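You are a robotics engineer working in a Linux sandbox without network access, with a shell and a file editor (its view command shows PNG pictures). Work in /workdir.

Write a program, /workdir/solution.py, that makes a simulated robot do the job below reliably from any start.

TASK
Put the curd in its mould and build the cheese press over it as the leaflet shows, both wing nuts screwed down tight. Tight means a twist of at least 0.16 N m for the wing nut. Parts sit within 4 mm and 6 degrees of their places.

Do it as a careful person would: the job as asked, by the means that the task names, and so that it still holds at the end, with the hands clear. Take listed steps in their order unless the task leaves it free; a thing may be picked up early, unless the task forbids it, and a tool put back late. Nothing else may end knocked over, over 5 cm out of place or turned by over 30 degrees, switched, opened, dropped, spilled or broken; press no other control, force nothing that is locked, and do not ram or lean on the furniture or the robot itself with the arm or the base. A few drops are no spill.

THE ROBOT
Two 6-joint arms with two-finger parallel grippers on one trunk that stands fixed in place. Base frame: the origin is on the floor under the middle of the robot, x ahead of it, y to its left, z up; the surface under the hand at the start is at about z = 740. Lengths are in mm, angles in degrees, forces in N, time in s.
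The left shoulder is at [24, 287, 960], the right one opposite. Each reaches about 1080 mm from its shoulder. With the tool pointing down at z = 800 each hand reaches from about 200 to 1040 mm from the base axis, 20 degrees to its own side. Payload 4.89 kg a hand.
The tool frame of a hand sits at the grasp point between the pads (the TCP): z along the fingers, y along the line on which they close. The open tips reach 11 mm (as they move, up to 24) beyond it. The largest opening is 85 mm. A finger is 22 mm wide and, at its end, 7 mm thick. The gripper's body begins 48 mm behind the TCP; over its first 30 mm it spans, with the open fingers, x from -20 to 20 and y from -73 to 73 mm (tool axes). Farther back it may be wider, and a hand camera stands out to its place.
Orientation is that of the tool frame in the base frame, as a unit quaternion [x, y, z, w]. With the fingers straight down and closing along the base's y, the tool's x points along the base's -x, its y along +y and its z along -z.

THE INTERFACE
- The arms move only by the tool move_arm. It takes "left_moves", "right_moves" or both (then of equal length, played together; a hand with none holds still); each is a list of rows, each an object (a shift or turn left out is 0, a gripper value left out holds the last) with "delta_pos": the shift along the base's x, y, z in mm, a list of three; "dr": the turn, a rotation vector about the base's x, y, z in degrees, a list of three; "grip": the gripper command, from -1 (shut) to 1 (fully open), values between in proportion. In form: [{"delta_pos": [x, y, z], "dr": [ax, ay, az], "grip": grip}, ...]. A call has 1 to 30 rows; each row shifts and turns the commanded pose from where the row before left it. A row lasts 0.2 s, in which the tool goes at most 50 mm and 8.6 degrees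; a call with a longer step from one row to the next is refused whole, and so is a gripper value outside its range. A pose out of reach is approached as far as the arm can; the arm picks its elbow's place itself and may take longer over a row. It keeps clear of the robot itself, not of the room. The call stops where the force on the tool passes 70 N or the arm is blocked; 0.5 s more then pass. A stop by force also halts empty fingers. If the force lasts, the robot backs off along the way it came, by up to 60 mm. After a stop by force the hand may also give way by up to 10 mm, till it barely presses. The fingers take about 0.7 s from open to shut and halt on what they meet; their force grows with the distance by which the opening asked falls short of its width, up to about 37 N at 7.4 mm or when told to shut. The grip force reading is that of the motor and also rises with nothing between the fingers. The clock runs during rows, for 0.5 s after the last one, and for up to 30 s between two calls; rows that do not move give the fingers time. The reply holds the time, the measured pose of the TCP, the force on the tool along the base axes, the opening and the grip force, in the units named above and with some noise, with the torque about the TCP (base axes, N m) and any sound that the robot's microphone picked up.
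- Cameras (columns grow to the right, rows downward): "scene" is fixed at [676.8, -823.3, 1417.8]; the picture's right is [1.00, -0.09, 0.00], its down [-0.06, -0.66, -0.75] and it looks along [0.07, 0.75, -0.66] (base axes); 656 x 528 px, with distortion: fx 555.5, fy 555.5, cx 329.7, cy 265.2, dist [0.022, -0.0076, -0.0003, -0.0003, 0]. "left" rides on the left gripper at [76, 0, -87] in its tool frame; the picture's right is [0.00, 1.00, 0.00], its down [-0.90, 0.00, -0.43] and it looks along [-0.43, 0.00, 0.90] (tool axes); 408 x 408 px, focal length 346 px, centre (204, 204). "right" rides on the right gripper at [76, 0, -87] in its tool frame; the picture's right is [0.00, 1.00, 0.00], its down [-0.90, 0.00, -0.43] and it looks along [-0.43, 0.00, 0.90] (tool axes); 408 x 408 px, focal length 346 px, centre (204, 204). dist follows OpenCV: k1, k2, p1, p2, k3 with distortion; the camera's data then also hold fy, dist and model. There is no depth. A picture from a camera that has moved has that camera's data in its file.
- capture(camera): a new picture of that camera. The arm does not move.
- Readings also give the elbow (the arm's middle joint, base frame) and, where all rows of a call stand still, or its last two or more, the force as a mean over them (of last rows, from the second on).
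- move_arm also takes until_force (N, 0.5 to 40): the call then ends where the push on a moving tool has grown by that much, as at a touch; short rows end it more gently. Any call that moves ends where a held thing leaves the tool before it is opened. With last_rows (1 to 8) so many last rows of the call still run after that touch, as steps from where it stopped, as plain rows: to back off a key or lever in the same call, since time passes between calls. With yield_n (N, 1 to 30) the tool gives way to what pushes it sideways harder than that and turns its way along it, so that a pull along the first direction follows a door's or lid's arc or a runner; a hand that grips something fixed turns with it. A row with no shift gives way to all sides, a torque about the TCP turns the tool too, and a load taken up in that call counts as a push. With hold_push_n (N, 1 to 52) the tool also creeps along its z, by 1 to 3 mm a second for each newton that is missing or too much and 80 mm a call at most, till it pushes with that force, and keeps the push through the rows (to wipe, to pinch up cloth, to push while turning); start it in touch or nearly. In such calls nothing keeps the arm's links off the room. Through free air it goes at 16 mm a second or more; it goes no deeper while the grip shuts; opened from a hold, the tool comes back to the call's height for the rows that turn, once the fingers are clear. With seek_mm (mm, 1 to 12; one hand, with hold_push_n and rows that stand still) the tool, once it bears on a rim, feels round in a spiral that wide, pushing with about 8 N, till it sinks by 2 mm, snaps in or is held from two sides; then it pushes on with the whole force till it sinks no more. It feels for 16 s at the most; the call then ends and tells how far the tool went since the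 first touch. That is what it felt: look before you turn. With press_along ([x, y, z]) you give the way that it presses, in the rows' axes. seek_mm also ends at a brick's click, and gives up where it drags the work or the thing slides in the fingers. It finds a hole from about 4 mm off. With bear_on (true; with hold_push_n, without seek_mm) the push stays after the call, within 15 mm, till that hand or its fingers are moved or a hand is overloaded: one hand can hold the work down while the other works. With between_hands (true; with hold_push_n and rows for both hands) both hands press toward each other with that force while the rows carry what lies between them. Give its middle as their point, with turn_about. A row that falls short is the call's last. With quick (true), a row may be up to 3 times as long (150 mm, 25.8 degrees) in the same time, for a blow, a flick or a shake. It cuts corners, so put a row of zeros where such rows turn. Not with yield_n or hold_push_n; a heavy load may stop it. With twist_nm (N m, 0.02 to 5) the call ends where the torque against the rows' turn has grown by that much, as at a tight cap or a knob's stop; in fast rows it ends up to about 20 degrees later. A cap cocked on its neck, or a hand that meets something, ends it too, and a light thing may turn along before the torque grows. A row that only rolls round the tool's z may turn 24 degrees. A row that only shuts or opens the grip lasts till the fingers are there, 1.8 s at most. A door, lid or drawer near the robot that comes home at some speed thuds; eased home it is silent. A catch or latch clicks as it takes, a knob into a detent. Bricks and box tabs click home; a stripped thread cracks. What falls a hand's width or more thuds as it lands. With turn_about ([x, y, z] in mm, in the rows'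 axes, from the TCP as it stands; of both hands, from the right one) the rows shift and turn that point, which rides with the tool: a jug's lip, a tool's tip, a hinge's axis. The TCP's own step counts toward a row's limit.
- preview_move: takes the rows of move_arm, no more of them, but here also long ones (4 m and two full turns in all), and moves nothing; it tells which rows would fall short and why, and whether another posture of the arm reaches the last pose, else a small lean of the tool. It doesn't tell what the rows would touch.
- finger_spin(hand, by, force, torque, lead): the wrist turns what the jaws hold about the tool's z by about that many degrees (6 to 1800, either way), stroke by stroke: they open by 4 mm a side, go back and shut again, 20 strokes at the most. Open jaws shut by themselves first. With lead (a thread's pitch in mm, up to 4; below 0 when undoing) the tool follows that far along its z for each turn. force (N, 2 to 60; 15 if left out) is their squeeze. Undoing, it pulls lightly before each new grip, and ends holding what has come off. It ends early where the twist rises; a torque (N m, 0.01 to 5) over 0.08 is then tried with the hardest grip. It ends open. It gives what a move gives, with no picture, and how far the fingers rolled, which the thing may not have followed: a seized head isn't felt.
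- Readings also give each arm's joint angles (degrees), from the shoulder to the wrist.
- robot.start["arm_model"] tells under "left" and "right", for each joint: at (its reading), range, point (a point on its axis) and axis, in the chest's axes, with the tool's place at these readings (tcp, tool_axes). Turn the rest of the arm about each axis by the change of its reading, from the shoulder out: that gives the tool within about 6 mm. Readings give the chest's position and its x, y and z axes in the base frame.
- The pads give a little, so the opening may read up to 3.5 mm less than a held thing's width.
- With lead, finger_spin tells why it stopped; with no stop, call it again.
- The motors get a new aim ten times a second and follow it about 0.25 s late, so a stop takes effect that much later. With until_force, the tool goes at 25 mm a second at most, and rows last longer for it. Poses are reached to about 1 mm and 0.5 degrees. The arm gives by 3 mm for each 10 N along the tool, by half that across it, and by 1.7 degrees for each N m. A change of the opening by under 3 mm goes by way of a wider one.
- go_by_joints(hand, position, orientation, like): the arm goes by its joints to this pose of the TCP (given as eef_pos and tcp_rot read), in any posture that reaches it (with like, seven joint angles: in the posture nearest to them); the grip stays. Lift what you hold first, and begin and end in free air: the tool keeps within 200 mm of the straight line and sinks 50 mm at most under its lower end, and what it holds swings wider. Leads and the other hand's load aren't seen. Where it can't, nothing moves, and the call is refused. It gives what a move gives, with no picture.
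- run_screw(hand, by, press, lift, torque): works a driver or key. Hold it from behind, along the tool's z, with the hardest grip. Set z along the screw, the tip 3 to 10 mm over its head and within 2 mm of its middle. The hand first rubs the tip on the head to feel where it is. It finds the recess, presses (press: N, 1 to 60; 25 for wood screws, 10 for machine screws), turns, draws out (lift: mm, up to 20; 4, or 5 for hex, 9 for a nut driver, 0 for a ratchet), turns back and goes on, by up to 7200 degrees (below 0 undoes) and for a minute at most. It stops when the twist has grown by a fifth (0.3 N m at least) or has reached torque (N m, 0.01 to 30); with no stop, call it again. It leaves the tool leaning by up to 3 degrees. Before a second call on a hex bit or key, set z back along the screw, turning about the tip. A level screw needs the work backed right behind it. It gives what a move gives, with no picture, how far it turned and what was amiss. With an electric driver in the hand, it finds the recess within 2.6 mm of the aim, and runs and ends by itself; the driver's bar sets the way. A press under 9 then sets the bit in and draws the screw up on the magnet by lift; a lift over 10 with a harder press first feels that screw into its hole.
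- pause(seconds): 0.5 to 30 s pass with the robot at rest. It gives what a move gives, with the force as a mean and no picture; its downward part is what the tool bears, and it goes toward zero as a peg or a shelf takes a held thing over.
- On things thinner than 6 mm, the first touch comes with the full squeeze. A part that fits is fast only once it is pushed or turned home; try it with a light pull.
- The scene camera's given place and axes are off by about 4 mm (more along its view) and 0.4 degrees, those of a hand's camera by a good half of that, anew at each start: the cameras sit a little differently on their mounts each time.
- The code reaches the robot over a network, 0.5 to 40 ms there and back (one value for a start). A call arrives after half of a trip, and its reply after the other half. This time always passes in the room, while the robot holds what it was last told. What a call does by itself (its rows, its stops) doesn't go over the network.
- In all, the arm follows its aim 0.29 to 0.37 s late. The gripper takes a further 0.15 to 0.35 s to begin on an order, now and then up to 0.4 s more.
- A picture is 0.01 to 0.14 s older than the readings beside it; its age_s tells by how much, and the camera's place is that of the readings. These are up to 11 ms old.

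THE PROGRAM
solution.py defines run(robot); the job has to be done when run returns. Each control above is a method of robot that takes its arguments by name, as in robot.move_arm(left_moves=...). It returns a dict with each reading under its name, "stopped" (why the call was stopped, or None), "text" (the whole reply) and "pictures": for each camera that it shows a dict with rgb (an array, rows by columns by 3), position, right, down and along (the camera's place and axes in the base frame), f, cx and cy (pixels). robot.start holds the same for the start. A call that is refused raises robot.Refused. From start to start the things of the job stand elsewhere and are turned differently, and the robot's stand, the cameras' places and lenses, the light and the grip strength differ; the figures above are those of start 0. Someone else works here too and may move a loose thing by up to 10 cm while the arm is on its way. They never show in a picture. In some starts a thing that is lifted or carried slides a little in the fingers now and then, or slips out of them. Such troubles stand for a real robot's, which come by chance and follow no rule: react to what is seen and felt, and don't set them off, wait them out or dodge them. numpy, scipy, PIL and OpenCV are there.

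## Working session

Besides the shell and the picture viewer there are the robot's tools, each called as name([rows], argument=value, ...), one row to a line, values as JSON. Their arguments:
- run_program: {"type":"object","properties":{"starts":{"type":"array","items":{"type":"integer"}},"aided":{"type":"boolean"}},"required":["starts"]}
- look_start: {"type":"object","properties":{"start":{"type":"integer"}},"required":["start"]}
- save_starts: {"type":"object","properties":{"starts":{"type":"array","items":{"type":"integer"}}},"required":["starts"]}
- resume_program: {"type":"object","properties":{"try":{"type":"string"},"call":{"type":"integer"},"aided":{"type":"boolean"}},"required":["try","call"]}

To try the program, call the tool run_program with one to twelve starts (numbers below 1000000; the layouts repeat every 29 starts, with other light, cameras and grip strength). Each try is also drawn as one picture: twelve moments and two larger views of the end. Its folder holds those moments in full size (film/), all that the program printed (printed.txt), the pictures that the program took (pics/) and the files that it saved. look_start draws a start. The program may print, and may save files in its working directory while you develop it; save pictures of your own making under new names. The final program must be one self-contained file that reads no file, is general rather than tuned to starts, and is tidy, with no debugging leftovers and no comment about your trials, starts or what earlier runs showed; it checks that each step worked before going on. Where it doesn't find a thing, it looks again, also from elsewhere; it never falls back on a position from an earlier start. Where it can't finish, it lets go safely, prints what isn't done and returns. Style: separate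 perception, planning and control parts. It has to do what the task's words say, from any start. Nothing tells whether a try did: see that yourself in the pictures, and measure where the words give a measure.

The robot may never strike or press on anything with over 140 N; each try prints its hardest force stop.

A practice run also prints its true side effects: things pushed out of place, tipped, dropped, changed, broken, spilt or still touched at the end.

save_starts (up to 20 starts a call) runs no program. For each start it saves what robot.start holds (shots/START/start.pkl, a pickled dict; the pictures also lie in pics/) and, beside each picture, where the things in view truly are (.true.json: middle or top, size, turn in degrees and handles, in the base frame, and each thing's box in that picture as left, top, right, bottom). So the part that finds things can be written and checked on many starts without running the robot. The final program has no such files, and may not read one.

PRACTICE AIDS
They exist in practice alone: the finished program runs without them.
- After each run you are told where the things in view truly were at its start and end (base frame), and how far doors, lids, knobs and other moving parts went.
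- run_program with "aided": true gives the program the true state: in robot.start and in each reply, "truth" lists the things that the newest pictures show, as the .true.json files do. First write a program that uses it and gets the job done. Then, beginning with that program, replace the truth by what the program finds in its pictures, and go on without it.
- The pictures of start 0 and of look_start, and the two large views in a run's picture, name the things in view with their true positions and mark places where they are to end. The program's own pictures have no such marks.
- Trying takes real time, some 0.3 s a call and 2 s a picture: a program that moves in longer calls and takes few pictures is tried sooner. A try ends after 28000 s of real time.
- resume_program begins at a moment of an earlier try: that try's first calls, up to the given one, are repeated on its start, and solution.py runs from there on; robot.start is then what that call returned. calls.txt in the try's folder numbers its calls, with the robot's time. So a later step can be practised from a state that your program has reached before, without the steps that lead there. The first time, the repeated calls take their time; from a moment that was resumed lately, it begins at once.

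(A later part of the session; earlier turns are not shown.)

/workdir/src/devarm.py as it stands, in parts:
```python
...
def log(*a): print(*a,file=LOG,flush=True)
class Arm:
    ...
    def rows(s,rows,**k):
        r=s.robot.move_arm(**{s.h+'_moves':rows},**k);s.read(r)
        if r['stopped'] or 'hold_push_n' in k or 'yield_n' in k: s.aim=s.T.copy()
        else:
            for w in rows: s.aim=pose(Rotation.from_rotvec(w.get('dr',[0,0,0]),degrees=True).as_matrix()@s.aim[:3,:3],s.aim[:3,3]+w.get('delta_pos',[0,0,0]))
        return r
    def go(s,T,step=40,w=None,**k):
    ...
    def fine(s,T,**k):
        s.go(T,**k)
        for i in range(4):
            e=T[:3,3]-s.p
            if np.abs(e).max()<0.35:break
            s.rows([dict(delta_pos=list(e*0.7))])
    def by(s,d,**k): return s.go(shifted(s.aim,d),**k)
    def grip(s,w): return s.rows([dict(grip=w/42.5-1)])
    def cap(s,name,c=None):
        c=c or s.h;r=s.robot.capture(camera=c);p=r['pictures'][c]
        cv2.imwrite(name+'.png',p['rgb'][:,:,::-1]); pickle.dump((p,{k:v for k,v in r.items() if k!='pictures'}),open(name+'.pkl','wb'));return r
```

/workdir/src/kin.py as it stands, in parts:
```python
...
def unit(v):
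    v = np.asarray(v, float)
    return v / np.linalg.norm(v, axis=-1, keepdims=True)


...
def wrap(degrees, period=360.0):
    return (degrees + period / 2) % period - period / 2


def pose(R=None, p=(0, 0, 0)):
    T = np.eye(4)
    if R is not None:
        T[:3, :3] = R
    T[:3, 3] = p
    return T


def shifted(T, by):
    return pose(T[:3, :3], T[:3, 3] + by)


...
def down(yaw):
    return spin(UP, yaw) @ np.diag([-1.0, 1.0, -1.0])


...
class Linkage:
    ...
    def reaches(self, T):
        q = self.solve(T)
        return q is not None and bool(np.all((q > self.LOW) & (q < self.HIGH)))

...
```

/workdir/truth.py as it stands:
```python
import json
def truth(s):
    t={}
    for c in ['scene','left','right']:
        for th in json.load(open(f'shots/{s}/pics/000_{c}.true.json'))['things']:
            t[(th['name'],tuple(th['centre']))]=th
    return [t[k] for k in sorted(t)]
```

View /workdir/tmp/m.png

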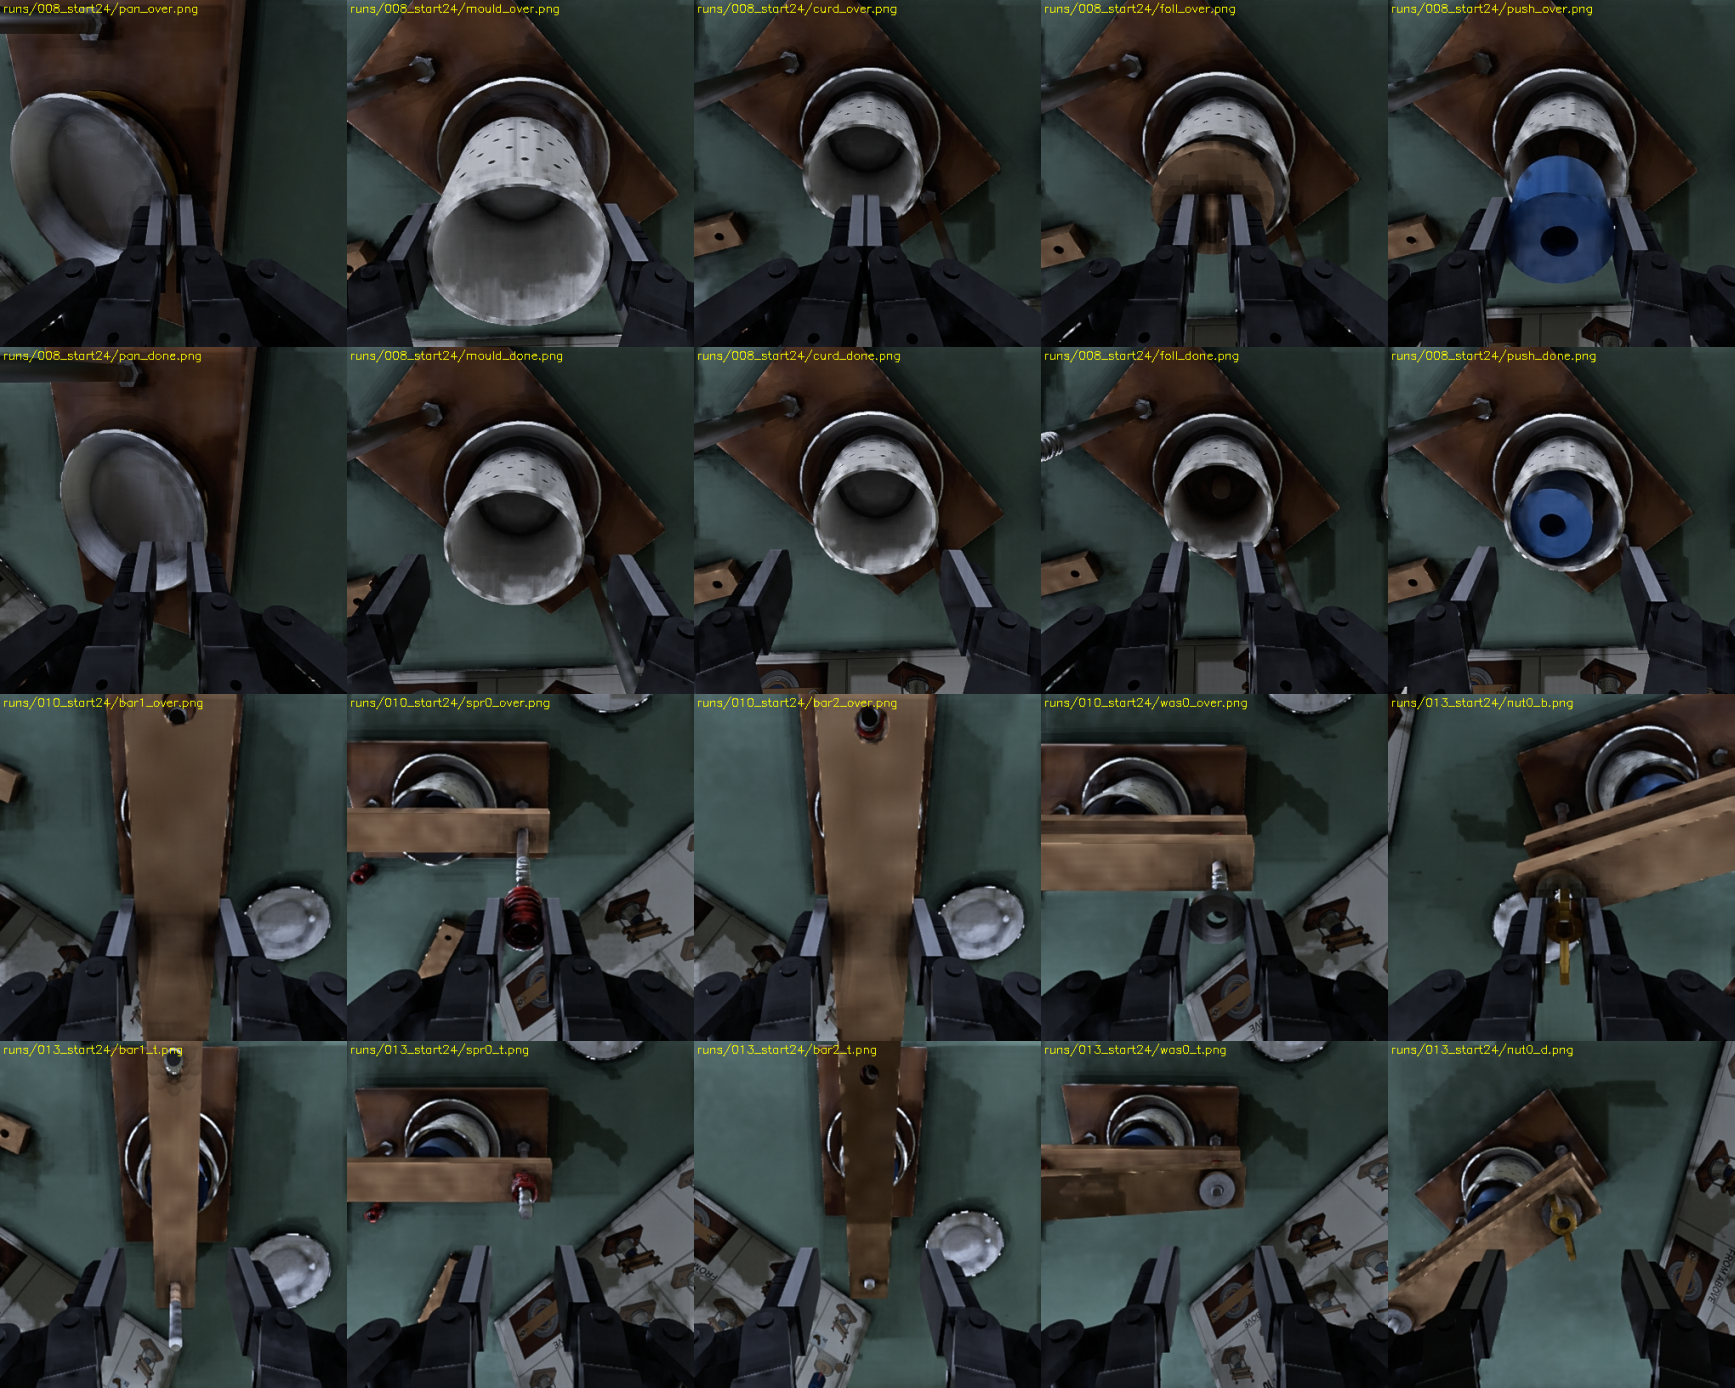

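```bash
cd /workdir && cat > src/t4.py <<'E'
def run(robot):
    L,R=Arm(robot,'left'),Arm(robot,'right');tr={}
    def at(p,z): return np.array([p[0],p[1],z])
    for t in robot.start['truth']: tr[(t['name'],tuple(t['centre']))]=t
    B=[t for t in tr.values() if t['name']=='press base'][0];Bc=np.array(B['centre'])
    def tru(a,name,near,tag):
        r=a.cap(tag);c=[t for t in r['truth'] if t['name']==name]
        if not c: r=a.cap(tag+'s','scene');c=[t for t in r['truth'] if t['name']==name]
        if not c: log('   none');return None
        t=min(c,key=lambda t:np.linalg.norm(np.array(t['centre'])-near))
        log(f"   {tag:10s} t={a.r['clock']} w={a.w} rel={((np.array(t['centre'])-a.p)@a.T[:3,:3]).round(1)} c={t['centre']} yaw={t['yaw']} tilt={t['tilt']} {a.r.get('sound','')}");return t
    R.go(pose(down(0),[550,-480,1080]));L.go(pose(down(0),[550,450,1080]))
    spec={'wrapped curd':(798,75),'cheese mould':(805.5,85),'blue pusher':(780,66),'follower disc':(779,34),'press bar':(766.4,50),'press spring':(777,36),'thick washer':(781,38),'wing nut':(765.5,34)}
    n=0
    for name,(z,wo) in spec.items():
        a=L if name in list(spec)[:4] else R
        for t in tr.values():
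            if t['name']!=name or t['tilt'] or (t['foot_top_z'][0]>741 and name!='thick washer'):continue
            c=np.array(t['centre']);yaw=0
            if name in('press bar','wing nut'): yaw=wrap(t['yaw']+(0 if name=='press bar' else 0),180)
            if np.linalg.norm(c[:2]-Bc[:2])<200 or not a.link.reaches(pose(down(yaw),at(c,1040))) or c[0]>900: continue
            if any(o is not t and o['name'] in spec and np.linalg.norm(np.array(o['centre'])-c)[()]<45 for o in tr.values()):continue
            n+=1;tag=name[-4:].strip()+str(n);log(name)
            T=pose(down(yaw),at(c,z))
            a.go(pose(T[:3,:3],at(c,1040)),w=wo,step=48);a.go(shifted(T,[0,0,70]),step=48);a.rows([{}]*8)
            t2=tru(a,name,c,tag+'p')
            if t2 is None or np.linalg.norm(np.array(t2['centre'])-c)>3: log('MOVED');a.go(pose(T[:3,:3],at(c,1040)));continue
            a.fine(shifted(T,[0,0,8]),step=10);a.go(T,step=8,until_force=6);a.grip(0);tru(a,name,c,tag+'a')
            a.by([0,0,30],step=10);tru(a,name,c,tag+'b');a.go(pose(T[:3,:3],at(c,1040)));tru(a,name,c,tag+'c')
            d=unit((a.link.shoulder-c)*[1,1,0])*150
            a.by(d);tru(a,name,c,tag+'d');a.by(-d);a.rows([{}]*10);tru(a,name,c,tag+'e')
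            a.go(shifted(T,[0,0,25]));tru(a,name,c,tag+'f');a.go(shifted(T,[0,0,3]),step=5,until_force=5);a.grip(wo);a.go(pose(T[:3,:3],at(c,1040)))
            break
        if name=='follower disc':L.go(pose(down(0),[550,450,1080]))
E
cat src/kin.py src/devarm.py src/t4.py > solution.py; python3 -c "
from truth import truth
for t in truth(5): print(t)" | cut -c1-250
```

```text
{'name': 'blue pusher', 'centre': [898.0, 452.0, 758.0], 'size': [46.0, 46.0, 36.0], 'yaw': -39.0, 'tilt': 0, 'foot_top_z': [740.0, 776.0]}
{'name': 'cheese mould', 'centre': [752.0, 400.0, 777.0], 'size': [69.0, 69.0, 74.0], 'yaw': -90.0, 'tilt': 0, 'foot_top_z': [740.0, 814.0]}
{'name': 'curd saucer', 'centre': [794.0, 209.0, 748.0], 'size': [120.0, 120.0, 16.0], 'yaw': -116.0, 'tilt': 0, 'foot_top_z': [740.0, 756.0]}
{'name': 'follower disc', 'centre': [613.0, 132.0, 756.0], 'size': [59.0, 59.0, 33.0], 'yaw': -10.0, 'tilt': 0, 'foot_top_z': [740.0, 773.0]}
{'name': 'peg board', 'centre': [675.0, -270.0, 752.0], 'size': [200.0, 100.0, 24.0], 'yaw': -90.0, 'tilt': 0, 'foot_top_z': [740.0, 764.0], 'box': [231, 94, 405, 176]}
{'name': 'press bar', 'centre': [770.0, -275.0, 748.0], 'size': [196.0, 32.0, 16.0], 'yaw': -84.0, 'tilt': 0, 'foot_top_z': [740.0, 756.0], 'box': [227, 187, 379, 227]}
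{'name': 'press bar', 'centre': [858.0, -384.0, 748.0], 'size': [196.0, 32.0, 16.0], 'yaw': -84.0, 'tilt': 0, 'foot_top_z': [740.0, 756.0], 'box': [150, 243, 287, 279]}
{'name': 'press base', 'centre': [691.0, -71.0, 850.0], 'size': [210.0, 124.0, 219.0], 'yaw': -12.0, 'tilt': 0, 'foot_top_z': [740.0, 959.0], 'box': [390, 176, 408, 225]}
{'name': 'press spring', 'centre': [758.0, -402.0, 754.0], 'size': [18.0, 18.0, 28.0], 'yaw': -151.0, 'tilt': 0, 'foot_top_z': [740.0, 768.0], 'box': [199, 191, 213, 211]}
{'name': 'press spring', 'centre': [840.0, 37.0, 754.0], 'size': [18.0, 18.0, 28.0], 'yaw': 77.0, 'tilt': 0, 'foot_top_z': [740.0, 768.0]}
{'name': 'thick washer', 'centre': [649.0, -270.0, 760.0], 'size': [25.0, 25.0, 5.0], 'yaw': -90.0, 'tilt': 0, 'foot_top_z': [758.0, 763.0], 'box': [308, 107, 331, 129]}
{'name': 'thick washer', 'centre': [701.0, -270.0, 760.0], 'size': [25.0, 25.0, 5.0], 'yaw': -90.0, 'tilt': 0, 'foot_top_z': [758.0, 763.0], 'box': [303, 151, 325, 171]}
{'name': 'whey pan', 'centre': [571.0, 279.0, 751.0], 'size': [104.0, 104.0, 21.0], 'yaw': 55.0, 'tilt': 0, 'foot_top_z': [740.0, 761.0]}
{'name': 'wing nut', 'centre': [603.0, -235.0, 751.0], 'size': [42.0, 16.0, 22.0], 'yaw': -101.0, 'tilt': 0, 'foot_top_z': [740.0, 762.0], 'box': [337, 67, 376, 83]}
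{'name': 'wing nut', 'centre': [939.0, -109.0, 751.0], 'size': [42.0, 16.0, 22.0], 'yaw': -135.0, 'tilt': 0, 'foot_top_z': [740.0, 762.0], 'box': [392, 297, 407, 318]}
{'name': 'wrapped curd', 'centre': [797.0, 120.0, 767.0], 'size': [57.0, 57.0, 54.0], 'yaw': -30.0, 'tilt': 0, 'foot_top_z': [740.0, 794.0]}
```

run_program(starts=[1,2,4,5,6,7,8,9,10,12,13,14], aided=true)

```text
start 1: the program ran to its end; ended at 178 s after 147 calls; force stops 0; side effects: none; picture: runs/014_start1/film.png
truly, at the start (base frame, mm): press base middle [725.0, 108.0, 850.0], turned 85.0 degrees; whey pan middle [655.0, 286.0, 751.0], turned -89.0 degrees; cheese mould middle [676.0, 398.0, 777.0], turned -73.0 degrees; wrapped curd middle [965.0, 360.0, 767.0], turned 46.0 degrees; follower disc middle [797.0, 434.0, 756.0], turned -152.0 degrees; blue pusher middle [783.0, 557.0, 758.0], turned 42.0 degrees; press bar middle [976.0, -212.0, 748.0], turned 100.0 degrees; press spring middle [910.0, -239.0, 754.0], turned 174.0 degrees; thick washer middle [649.0, -152.0, 760.0], turned -73.0 degrees; press bar middle [688.0, -321.0, 748.0], turned -17.0 degrees; press spring middle [897.0, 21.0, 754.0], turned -137.0 degrees; thick washer middle [698.0, -136.0, 760.0], turned -73.0 degrees; wing nut middle [874.0, -159.0, 751.0], turned -147.0 degrees; wing nut middle [654.0, -191.0, 761.0], turned -150.0 degrees; peg board middle [673.0, -144.0, 752.0], turned -73.0 degrees
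truly, at the end (base frame, mm): press base middle [725.0, 108.0, 850.0], turned 85.0 degrees; whey pan middle [655.0, 286.0, 751.0], turned -89.0 degrees; cheese mould middle [676.0, 399.0, 777.0], turned -73.0 degrees; wrapped curd middle [965.0, 360.0, 767.0], turned 46.0 degrees; follower disc middle [797.0, 435.0, 757.0], turned -151.0 degrees; blue pusher middle [784.0, 558.0, 758.0], turned 44.0 degrees; press bar middle [976.0, -212.0, 748.0], turned 100.0 degrees; press spring middle [910.0, -239.0, 754.0], turned 174.0 degrees; thick washer middle [649.0, -152.0, 760.0], turned -73.0 degrees; press bar middle [687.0, -320.0, 748.0], turned -17.0 degrees; press spring middle [897.0, 21.0, 754.0], turned -137.0 degrees; thick washer middle [699.0, -136.0, 760.0], turned -74.0 degrees; wing nut middle [874.0, -159.0, 751.0], turned -148.0 degrees; wing nut middle [654.0, -191.0, 761.0], turned -150.0 degrees; peg board middle [673.0, -144.0, 752.0], turned -73.0 degrees; leaflet middle [1143.0, -7.0, 873.0], turned -84.0 degrees

start 2: the program ran to its end; ended at 212 s after 177 calls; force stops 0; side effects: none; picture: runs/014_start2/film.png
truly, at the start (base frame, mm): press base middle [706.0, 71.0, 850.0], turned 142.0 degrees; whey pan middle [708.0, 294.0, 751.0], turned 74.0 degrees; cheese mould middle [936.0, 181.0, 777.0], turned -88.0 degrees; wrapped curd middle [623.0, 487.0, 767.0], turned -31.0 degrees; follower disc middle [857.0, 445.0, 756.0], turned -121.0 degrees; blue pusher middle [885.0, 548.0, 758.0], turned -156.0 degrees; press bar middle [794.0, -176.0, 748.0], turned -91.0 degrees; press spring middle [919.0, -141.0, 754.0], turned 0.0 degrees; thick washer middle [657.0, -161.0, 760.0], turned -108.0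 degrees; press bar middle [905.0, -46.0, 748.0], turned 81.0 degrees; press spring middle [872.0, -220.0, 754.0], turned 135.0 degrees; thick washer middle [706.0, -177.0, 760.0], turned -108.0 degrees; wing nut middle [819.0, -273.0, 751.0], turned -73.0 degrees; wing nut middle [954.0, -101.0, 751.0], turned -167.0 degrees; peg board middle [681.0, -169.0, 752.0], turned -108.0 degrees; curd saucer middle [870.0, 310.0, 748.0], turned -90.0 degrees
truly, at the end (base frame, mm): press base middle [706.0, 71.0, 850.0], turned 142.0 degrees; whey pan middle [708.0, 294.0, 751.0], turned 74.0 degrees; cheese mould middle [936.0, 181.0, 777.0], turned -88.0 degrees; wrapped curd middle [623.0, 488.0, 767.0], turned -32.0 degrees; follower disc middle [857.0, 446.0, 756.0], turned -122.0 degrees; blue pusher middle [886.0, 549.0, 758.0], turned -165.0 degrees; press bar middle [796.0, -148.0, 748.0], turned -90.0 degrees; press spring middle [919.0, -141.0, 754.0], turned 0.0 degrees; thick washer middle [656.0, -162.0, 760.0], turned -107.0 degrees; press bar middle [905.0, -46.0, 748.0], turned 81.0 degrees; press spring middle [872.0, -219.0, 754.0], turned 135.0 degrees; thick washer middle [706.0, -177.0, 760.0], turned -108.0 degrees; wing nut middle [819.0, -273.0, 751.0], turned -74.0 degrees; wing nut middle [954.0, -101.0, 751.0], turned -167.0 degrees; peg board middle [681.0, -169.0, 752.0], turned -108.0 degrees

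start 4: the program ran to its end; ended at 180 s after 153 calls; force stops 0; side effects: none; picture: runs/014_start4/film.png
truly, at the start (base frame, mm): press base middle [728.0, 45.0, 850.0], turned -86.0 degrees; whey pan middle [796.0, 425.0, 751.0], turned -164.0 degrees; cheese mould middle [632.0, 232.0, 777.0], turned -126.0 degrees; wrapped curd middle [889.0, 81.0, 767.0], turned 53.0 degrees; follower disc middle [604.0, 508.0, 756.0], turned 142.0 degrees; blue pusher middle [691.0, 384.0, 758.0], turned -95.0 degrees; press bar middle [775.0, -212.0, 748.0], turned -115.0 degrees; press spring middle [842.0, -29.0, 754.0], turned 107.0 degrees; thick washer middle [569.0, -199.0, 760.0], turned -101.0 degrees; press bar middle [804.0, -387.0, 748.0], turned 161.0 degrees; press spring middle [617.0, 122.0, 754.0], turned 145.0 degrees; thick washer middle [620.0, -209.0, 760.0], turned -101.0 degrees; wing nut middle [900.0, -304.0, 751.0], turned -154.0 degrees; wing nut middle [744.0, -265.0, 767.0], turned -47.0 degrees; peg board middle [594.0, -204.0, 752.0], turned -101.0 degrees; curd saucer middle [820.0, 260.0, 748.0], turned -90.0 degrees
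truly, at the end (base frame, mm): press base middle [728.0, 45.0, 850.0], turned -86.0 degrees; whey pan middle [796.0, 425.0, 751.0], turned -164.0 degrees; wrapped curd middle [889.0, 81.0, 767.0], turned 53.0 degrees; follower disc middle [604.0, 508.0, 757.0], turned 144.0 degrees; blue pusher middle [692.0, 386.0, 758.0], turned -96.0 degrees; press bar middle [775.0, -211.0, 748.0], turned -115.0 degrees; thick washer middle [569.0, -200.0, 760.0], turned -104.0 degrees; press bar middle [804.0, -387.0, 748.0], turned 161.0 degrees; thick washer middle [620.0, -209.0, 760.0], turned -101.0 degrees; wing nut middle [901.0, -303.0, 751.0], turned -153.0 degrees; wing nut middle [743.0, -264.0, 767.0], turned -48.0 degrees; dairy salt box middle [1175.0, -450.0, 800.0], turned -104.0 degrees; peg board middle [594.0, -204.0, 752.0], turned -101.0 degrees

start 5: the program ran to its end; ended at 222 s after 179 calls; force stops 0; side effects: none; picture: runs/014_start5/film.png
truly, at the start (base frame, mm): press base middle [691.0, -71.0, 850.0], turned -12.0 degrees; whey pan middle [571.0, 279.0, 751.0], turned 55.0 degrees; cheese mould middle [752.0, 400.0, 777.0], turned -90.0 degrees; wrapped curd middle [797.0, 120.0, 767.0], turned -30.0 degrees; follower disc middle [613.0, 132.0, 756.0], turned -10.0 degrees; blue pusher middle [898.0, 452.0, 758.0], turned -39.0 degrees; press bar middle [770.0, -275.0, 748.0], turned -84.0 degrees; press spring middle [840.0, 37.0, 754.0], turned 77.0 degrees; thick washer middle [649.0, -270.0, 760.0], turned -90.0 degrees; press bar middle [858.0, -384.0, 748.0], turned -84.0 degrees; press spring middle [758.0, -402.0, 754.0], turned -151.0 degrees; thick washer middle [701.0, -270.0, 760.0], turned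 -90.0 degrees; wing nut middle [603.0, -235.0, 751.0], turned -101.0 degrees; wing nut middle [939.0, -109.0, 751.0], turned -135.0 degrees; peg board middle [675.0, -270.0, 752.0], turned -90.0 degrees; curd saucer middle [794.0, 209.0, 748.0], turned -116.0 degrees
truly, at the end (base frame, mm): press base middle [691.0, -71.0, 850.0], turned -12.0 degrees; whey pan middle [571.0, 279.0, 751.0], turned 55.0 degrees; cheese mould middle [753.0, 399.0, 777.0], turned -90.0 degrees; wrapped curd middle [797.0, 119.0, 767.0], turned -30.0 degrees; follower disc middle [612.0, 131.0, 757.0], turned -11.0 degrees; blue pusher middle [896.0, 453.0, 758.0], turned -41.0 degrees; press bar middle [771.0, -276.0, 748.0], turned -84.0 degrees; press spring middle [840.0, 37.0, 754.0], turned 77.0 degrees; thick washer middle [650.0, -269.0, 760.0], turned -75.0 degrees; press bar middle [858.0, -384.0, 748.0], turned -84.0 degrees; press spring middle [757.0, -399.0, 754.0], turned -159.0 degrees; thick washer middle [701.0, -270.0, 760.0], turned -90.0 degrees; wing nut middle [603.0, -235.0, 751.0], turned -101.0 degrees; wing nut middle [939.0, -109.0, 751.0], turned -135.0 degrees; peg board middle [675.0, -269.0, 752.0], turned -90.0 degrees

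start 6: the program ran to its end; ended at 181 s after 153 calls; force stops 0; side effects: none; picture: runs/014_start6/film.png
truly, at the start (base frame, mm): press base middle [811.0, -53.0, 850.0], turned -119.0 degrees; whey pan middle [733.0, 431.0, 751.0], turned -30.0 degrees; cheese mould middle [631.0, 119.0, 777.0], turned 129.0 degrees; wrapped curd middle [637.0, -148.0, 767.0], turned -85.0 degrees; follower disc middle [734.0, 199.0, 756.0], turned 162.0 degrees; blue pusher middle [857.0, 388.0, 758.0], turned 158.0 degrees; press bar middle [880.0, -323.0, 748.0], turned 124.0 degrees; press spring middle [676.0, 32.0, 754.0], turned 85.0 degrees; thick washer middle [701.0, -307.0, 760.0], turned -88.0 degrees; press bar middle [763.0, -507.0, 748.0], turned 32.0 degrees; press spring middle [646.0, -242.0, 754.0], turned -14.0 degrees; thick washer middle [753.0, -305.0, 760.0], turned -88.0 degrees; wing nut middle [880.0, -342.0, 767.0], turned 83.0 degrees; wing nut middle [945.0, -365.0, 751.0], turned 144.0 degrees; peg board middle [727.0, -306.0, 752.0], turned -88.0 degrees
truly, at the end (base frame, mm): press base middle [811.0, -53.0, 850.0], turned -119.0 degrees; whey pan middle [733.0, 431.0, 751.0], turned -30.0 degrees; cheese mould middle [629.0, 118.0, 777.0], turned 129.0 degrees; wrapped curd middle [637.0, -148.0, 767.0], turned -85.0 degrees; follower disc middle [733.0, 199.0, 757.0], turned 163.0 degrees; blue pusher middle [857.0, 388.0, 758.0], turned 160.0 degrees; press bar middle [880.0, -323.0, 748.0], turned 124.0 degrees; press spring middle [676.0, 32.0, 754.0], turned 85.0 degrees; thick washer middle [700.0, -307.0, 760.0], turned -88.0 degrees; press bar middle [765.0, -507.0, 748.0], turned 32.0 degrees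; press spring middle [645.0, -241.0, 754.0], turned -23.0 degrees; thick washer middle [753.0, -305.0, 760.0], turned -88.0 degrees; wing nut middle [880.0, -342.0, 767.0], turned 83.0 degrees; wing nut middle [945.0, -365.0, 751.0], turned 144.0 degrees; peg board middle [727.0, -306.0, 752.0], turned -88.0 degrees

start 7: the program ran to its end; ended at 221 s after 182 calls; force stops 0; side effects: none; picture: runs/014_start7/film.png
truly, at the start (base frame, mm): press base middle [813.0, -10.0, 850.0], turned 15.0 degrees; whey pan middle [561.0, 151.0, 751.0], turned -45.0 degrees; cheese mould middle [654.0, 286.0, 777.0], turned 74.0 degrees; wrapped curd middle [774.0, 327.0, 767.0], turned -75.0 degrees; follower disc middle [598.0, 422.0, 756.0], turned 6.0 degrees; blue pusher middle [883.0, 320.0, 758.0], turned 35.0 degrees; press bar middle [785.0, -270.0, 748.0], turned -90.0 degrees; press spring middle [629.0, 38.0, 754.0], turned -52.0 degrees; thick washer middle [660.0, -307.0, 760.0], turned -98.0 degrees; press bar middle [903.0, -289.0, 748.0], turned -133.0 degrees; press spring middle [584.0, -147.0, 754.0], turned -170.0 degrees; thick washer middle [711.0, -315.0, 760.0], turned -98.0 degrees; wing nut middle [710.0, -407.0, 761.0], turned 63.0 degrees; wing nut middle [965.0, -189.0, 751.0], turned -153.0 degrees; curd saucer middle [820.0, 210.0, 748.0], turned -90.0 degrees; peg board middle [685.0, -311.0, 752.0], turned -98.0 degrees
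truly, at the end (base frame, mm): press base middle [813.0, -10.0, 850.0], turned 15.0 degrees; whey pan middle [561.0, 151.0, 751.0], turned -45.0 degrees; cheese mould middle [653.0, 286.0, 777.0], turned 79.0 degrees; wrapped curd middle [774.0, 328.0, 767.0], turned -76.0 degrees; follower disc middle [598.0, 423.0, 757.0], turned 8.0 degrees; blue pusher middle [884.0, 321.0, 758.0], turned 36.0 degrees; press bar middle [785.0, -271.0, 748.0], turned -90.0 degrees; press spring middle [629.0, 38.0, 754.0], turned -52.0 degrees; thick washer middle [660.0, -307.0, 760.0], turned -99.0 degrees; press bar middle [903.0, -289.0, 748.0], turned -133.0 degrees; press spring middle [586.0, -146.0, 754.0], turned -166.0 degrees; thick washer middle [711.0, -315.0, 760.0], turned -98.0 degrees; wing nut middle [710.0, -407.0, 761.0], turned 63.0 degrees; wing nut middle [965.0, -189.0, 751.0], turned -153.0 degrees; peg board middle [685.0, -311.0, 752.0], turned -98.0 degrees

start 8: the program ran to its end; ended at 182 s after 155 calls; force stops 0; side effects: none; picture: runs/014_start8/film.png
truly, at the start (base frame, mm): press base middle [681.0, 72.0, 850.0], turned -178.0 degrees; whey pan middle [547.0, 268.0, 751.0], turned -69.0 degrees; cheese mould middle [574.0, 406.0, 777.0], turned 60.0 degrees; wrapped curd middle [874.0, 74.0, 767.0], turned 3.0 degrees; follower disc middle [802.0, 476.0, 756.0], turned -108.0 degrees; blue pusher middle [629.0, 562.0, 758.0], turned 163.0 degrees; press bar middle [765.0, -272.0, 748.0], turned -101.0 degrees; press spring middle [533.0, -183.0, 754.0], turned -89.0 degrees; thick washer middle [599.0, -131.0, 760.0], turned -84.0 degrees; press bar middle [916.0, -236.0, 748.0], turned -141.0 degrees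; press spring middle [782.0, -187.0, 770.0], turned 56.0 degrees; thick washer middle [651.0, -126.0, 760.0], turned -84.0 degrees; wing nut middle [823.0, -51.0, 751.0], turned 112.0 degrees; wing nut middle [938.0, -173.0, 752.0], turned 152.0 degrees; peg board middle [625.0, -128.0, 752.0], turned -84.0 degrees; curd saucer middle [770.0, 310.0, 748.0], turned -90.0 degrees
truly, at the end (base frame, mm): press base middle [681.0, 72.0, 850.0], turned -178.0 degrees; whey pan middle [547.0, 268.0, 751.0], turned -69.0 degrees; cheese mould middle [573.0, 406.0, 777.0], turned 60.0 degrees; wrapped curd middle [874.0, 74.0, 767.0], turned 3.0 degrees; follower disc middle [802.0, 476.0, 757.0], turned -107.0 degrees; blue pusher middle [627.0, 562.0, 758.0], turned 165.0 degrees; press bar middle [750.0, -294.0, 748.0], turned -108.0 degrees; press spring middle [533.0, -183.0, 754.0], turned -68.0 degrees; thick washer middle [600.0, -132.0, 760.0], turned -80.0 degrees; press bar middle [916.0, -236.0, 748.0], turned -141.0 degrees; press spring middle [814.0, -148.0, 748.0], turned 99.0 degrees; thick washer middle [651.0, -126.0, 760.0], turned -84.0 degrees; wing nut middle [823.0, -51.0, 751.0], turned 112.0 degrees; wing nut middle [938.0, -173.0, 752.0], turned 152.0 degrees; peg board middle [625.0, -129.0, 752.0], turned -84.0 degrees; curd saucer middle [770.0, 310.0, 748.0], turned -90.0 degrees

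start 9: the program ran to its end; ended at 124 s after 104 calls; force stops 0; side effects: none; picture: runs/014_start9/film.png
truly, at the start (base frame, mm): press base middle [689.0, 85.0, 850.0], turned -7.0 degrees; whey pan middle [634.0, 336.0, 751.0], turned -88.0 degrees; cheese mould middle [586.0, 223.0, 777.0], turned 163.0 degrees; wrapped curd middle [881.0, 92.0, 767.0], turned -126.0 degrees; follower disc middle [834.0, 482.0, 756.0], turned -138.0 degrees; blue pusher middle [650.0, 594.0, 758.0], turned 40.0 degrees; press bar middle [775.0, -206.0, 748.0], turned -97.0 degrees; press spring middle [550.0, -21.0, 754.0], turned -61.0 degrees; thick washer middle [632.0, -152.0, 760.0], turned -98.0 degrees; press bar middle [845.0, -115.0, 748.0], turned -91.0 degrees; press spring middle [725.0, -243.0, 748.0], turned -95.0 degrees; thick washer middle [684.0, -159.0, 760.0], turned -98.0 degrees; wing nut middle [911.0, -111.0, 751.0], turned 52.0 degrees; wing nut middle [613.0, -39.0, 751.0], turned 157.0 degrees; peg board middle [658.0, -156.0, 752.0], turned -98.0 degrees
truly, at the end (base frame, mm): press base middle [689.0, 85.0, 850.0], turned -7.0 degrees; whey pan middle [634.0, 336.0, 751.0], turned -88.0 degrees; cheese mould middle [586.0, 223.0, 777.0], turned 163.0 degrees; wrapped curd middle [881.0, 92.0, 767.0], turned -126.0 degrees; follower disc middle [835.0, 482.0, 757.0], turned -143.0 degrees; blue pusher middle [649.0, 594.0, 758.0], turned 41.0 degrees; press bar middle [775.0, -207.0, 748.0], turned -97.0 degrees; press spring middle [550.0, -21.0, 754.0], turned -61.0 degrees; thick washer middle [633.0, -152.0, 760.0], turned -100.0 degrees; press bar middle [845.0, -115.0, 748.0], turned -91.0 degrees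; press spring middle [725.0, -243.0, 748.0], turned -95.0 degrees; thick washer middle [684.0, -159.0, 760.0], turned -98.0 degrees; wing nut middle [911.0, -111.0, 751.0], turned 52.0 degrees; wing nut middle [613.0, -39.0, 751.0], turned 157.0 degrees; peg board middle [658.0, -156.0, 752.0], turned -98.0 degrees; curd saucer middle [820.0, 310.0, 748.0], turned -90.0 degrees

start 10: the program ran to its end; ended at 97 s after 80 calls; force stops 0; side effects: none; picture: runs/014_start10/film.png
truly, at the start (base frame, mm): press base middle [789.0, 51.0, 850.0], turned -89.0 degrees; whey pan middle [606.0, 137.0, 751.0], turned -25.0 degrees; cheese mould middle [712.0, 278.0, 777.0], turned -162.0 degrees; wrapped curd middle [931.0, 121.0, 767.0], turned 132.0 degrees; follower disc middle [1020.0, 410.0, 756.0], turned 50.0 degrees; blue pusher middle [1028.0, 257.0, 758.0], turned -133.0 degrees; press bar middle [837.0, -207.0, 748.0], turned -90.0 degrees; press spring middle [809.0, -83.0, 754.0], turned -101.0 degrees; thick washer middle [680.0, -198.0, 760.0], turned -103.0 degrees; press bar middle [916.0, -110.0, 748.0], turned -74.0 degrees; press spring middle [935.0, -300.0, 754.0], turned -7.0 degrees; thick washer middle [731.0, -209.0, 760.0], turned -103.0 degrees; wing nut middle [893.0, -213.0, 751.0], turned 47.0 degrees; wing nut middle [937.0, -42.0, 751.0], turned -48.0 degrees; peg board middle [705.0, -203.0, 752.0], turned -103.0 degrees; curd saucer middle [870.0, 260.0, 748.0], turned -90.0 degrees
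truly, at the end (base frame, mm): press base middle [789.0, 51.0, 850.0], turned -89.0 degrees; cheese mould middle [712.0, 278.0, 777.0], turned -162.0 degrees; follower disc middle [1020.0, 410.0, 756.0], turned 50.0 degrees; blue pusher middle [1028.0, 257.0, 758.0], turned -133.0 degrees; press bar middle [837.0, -208.0, 748.0], turned -90.0 degrees; press spring middle [809.0, -83.0, 754.0], turned -101.0 degrees; thick washer middle [679.0, -198.0, 760.0], turned -105.0 degrees; press bar middle [916.0, -110.0, 748.0], turned -74.0 degrees; thick washer middle [731.0, -209.0, 760.0], turned -103.0 degrees; wing nut middle [893.0, -213.0, 751.0], turned 47.0 degrees; wing nut middle [937.0, -42.0, 751.0], turned -48.0 degrees; peg board middle [705.0, -203.0, 752.0], turned -103.0 degrees

start 12: the program ran to its end; ended at 205 s after 175 calls; force stops 0; side effects: press pusher on the floor; picture: runs/014_start12/film.png
truly, at the start (base frame, mm): press base middle [656.0, 43.0, 850.0], turned -131.0 degrees; whey pan middle [638.0, 255.0, 751.0], turned 92.0 degrees; cheese mould middle [593.0, 458.0, 777.0], turned 164.0 degrees; wrapped curd middle [927.0, 43.0, 767.0], turned 45.0 degrees; follower disc middle [809.0, 408.0, 756.0], turned -13.0 degrees; blue pusher middle [599.0, 369.0, 758.0], turned -16.0 degrees; press bar middle [647.0, -354.0, 748.0], turned -5.0 degrees; press spring middle [851.0, 43.0, 754.0], turned 126.0 degrees; thick washer middle [644.0, -201.0, 760.0], turned -100.0 degrees; press bar middle [932.0, -314.0, 748.0], turned -105.0 degrees; press spring middle [844.0, -165.0, 754.0], turned -158.0 degrees; thick washer middle [695.0, -209.0, 760.0], turned -100.0 degrees; wing nut middle [798.0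, -201.0, 751.0], turned 127.0 degrees; wing nut middle [591.0, -261.0, 751.0], turned 12.0 degrees; peg board middle [669.0, -205.0, 752.0], turned -100.0 degrees
truly, at the end (base frame, mm): press base middle [656.0, 43.0, 850.0], turned -131.0 degrees; whey pan middle [638.0, 255.0, 751.0], turned 92.0 degrees; cheese mould middle [593.0, 467.0, 777.0], turned 159.0 degrees; wrapped curd middle [927.0, 43.0, 767.0], turned 45.0 degrees; follower disc middle [811.0, 409.0, 757.0], turned -12.0 degrees; press bar middle [648.0, -353.0, 748.0], turned -5.0 degrees; press spring middle [851.0, 43.0, 754.0], turned 126.0 degrees; thick washer middle [644.0, -200.0, 760.0], turned -101.0 degrees; press bar middle [932.0, -314.0, 748.0], turned -105.0 degrees; press spring middle [845.0, -164.0, 754.0], turned -157.0 degrees; thick washer middle [695.0, -209.0, 760.0], turned -100.0 degrees; wing nut middle [800.0, -200.0, 751.0], turned 127.0 degrees; wing nut middle [591.0, -261.0, 751.0], turned 12.0 degrees; peg board middle [669.0, -205.0, 752.0], turned -100.0 degrees

start 13: the program ran to its end; ended at 150 s after 128 calls; force stops 0; side effects: none; picture: runs/014_start13/film.png
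truly, at the start (base frame, mm): press base middle [814.0, 90.0, 850.0], turned 97.0 degrees; whey pan middle [665.0, 174.0, 751.0], turned -174.0 degrees; cheese mould middle [706.0, 298.0, 777.0], turned 102.0 degrees; wrapped curd middle [812.0, 257.0, 767.0], turned -110.0 degrees; follower disc middle [685.0, 403.0, 756.0], turned 34.0 degrees; blue pusher middle [720.0, 517.0, 758.0], turned 15.0 degrees; press bar middle [884.0, -177.0, 748.0], turned -86.0 degrees; press spring middle [1015.0, 97.0, 754.0], turned -71.0 degrees; thick washer middle [747.0, -206.0, 760.0], turned -97.0 degrees; press bar middle [958.0, -223.0, 748.0], turned 93.0 degrees; press spring middle [870.0, -116.0, 770.0], turned -160.0 degrees; thick washer middle [799.0, -213.0, 760.0], turned -97.0 degrees; wing nut middle [953.0, -73.0, 751.0], turned -163.0 degrees; wing nut middle [669.0, -285.0, 751.0], turned -14.0 degrees; peg board middle [773.0, -209.0, 752.0], turned -97.0 degrees
truly, at the end (base frame, mm): press base middle [814.0, 90.0, 850.0], turned 97.0 degrees; whey pan middle [665.0, 174.0, 751.0], turned -174.0 degrees; cheese mould middle [706.0, 299.0, 777.0], turned 101.0 degrees; wrapped curd middle [812.0, 257.0, 767.0], turned -110.0 degrees; follower disc middle [685.0, 404.0, 757.0], turned 34.0 degrees; blue pusher middle [659.0, 578.0, 758.0], turned 13.0 degrees; press bar middle [884.0, -177.0, 748.0], turned -86.0 degrees; thick washer middle [747.0, -206.0, 760.0], turned -100.0 degrees; press bar middle [958.0, -223.0, 748.0], turned 93.0 degrees; press spring middle [870.0, -116.0, 770.0], turned -160.0 degrees; thick washer middle [799.0, -212.0, 760.0], turned -97.0 degrees; wing nut middle [953.0, -73.0, 751.0], turned -163.0 degrees; wing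 nut middle [670.0, -285.0, 751.0], turned -14.0 degrees; peg board middle [773.0, -209.0, 752.0], turned -97.0 degrees

start 14: the program ran to its end; ended at 149 s after 123 calls; force stops 0; side effects: none; picture: runs/014_start14/film.png
truly, at the start (base frame, mm): press base middle [852.0, 127.0, 850.0], turned -167.0 degrees; whey pan middle [736.0, 287.0, 751.0], turned -176.0 degrees; cheese mould middle [753.0, 472.0, 777.0], turned 175.0 degrees; wrapped curd middle [870.0, 263.0, 767.0], turned -70.0 degrees; follower disc middle [717.0, 573.0, 756.0], turned 156.0 degrees; blue pusher middle [935.0, 485.0, 758.0], turned 119.0 degrees; press bar middle [856.0, -86.0, 748.0], turned -86.0 degrees; press spring middle [727.0, -262.0, 754.0], turned 5.0 degrees; thick washer middle [730.0, -93.0, 760.0], turned -93.0 degrees; press bar middle [958.0, -190.0, 748.0], turned 80.0 degrees; press spring middle [875.0, -240.0, 754.0], turned -173.0 degrees; thick washer middle [782.0, -96.0, 760.0], turned -93.0 degrees; wing nut middle [659.0, -172.0, 751.0], turned 106.0 degrees; wing nut middle [973.0, -37.0, 751.0], turned -34.0 degrees; peg board middle [756.0, -94.0, 752.0], turned -93.0 degrees
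truly, at the end (base frame, mm): press base middle [852.0, 127.0, 850.0], turned -167.0 degrees; whey pan middle [736.0, 287.0, 751.0], turned -176.0 degrees; cheese mould middle [753.0, 471.0, 777.0], turned 175.0 degrees; wrapped curd middle [870.0, 263.0, 767.0], turned -70.0 degrees; follower disc middle [717.0, 574.0, 757.0], turned 151.0 degrees; blue pusher middle [935.0, 485.0, 758.0], turned 119.0 degrees; press bar middle [856.0, -86.0, 748.0], turned -86.0 degrees; press spring middle [727.0, -263.0, 754.0], turned 7.0 degrees; thick washer middle [730.0, -93.0, 760.0], turned -93.0 degrees; press bar middle [958.0, -190.0, 748.0], turned 80.0 degrees; press spring middle [875.0, -240.0, 754.0], turned -173.0 degrees; thick washer middle [782.0, -96.0, 760.0], turned -93.0 degrees; wing nut middle [659.0, -171.0, 751.0], turned 106.0 degrees; wing nut middle [973.0, -37.0, 751.0], turned -34.0 degrees; peg board middle [756.0, -94.0, 752.0], turned -93.0 degrees
```

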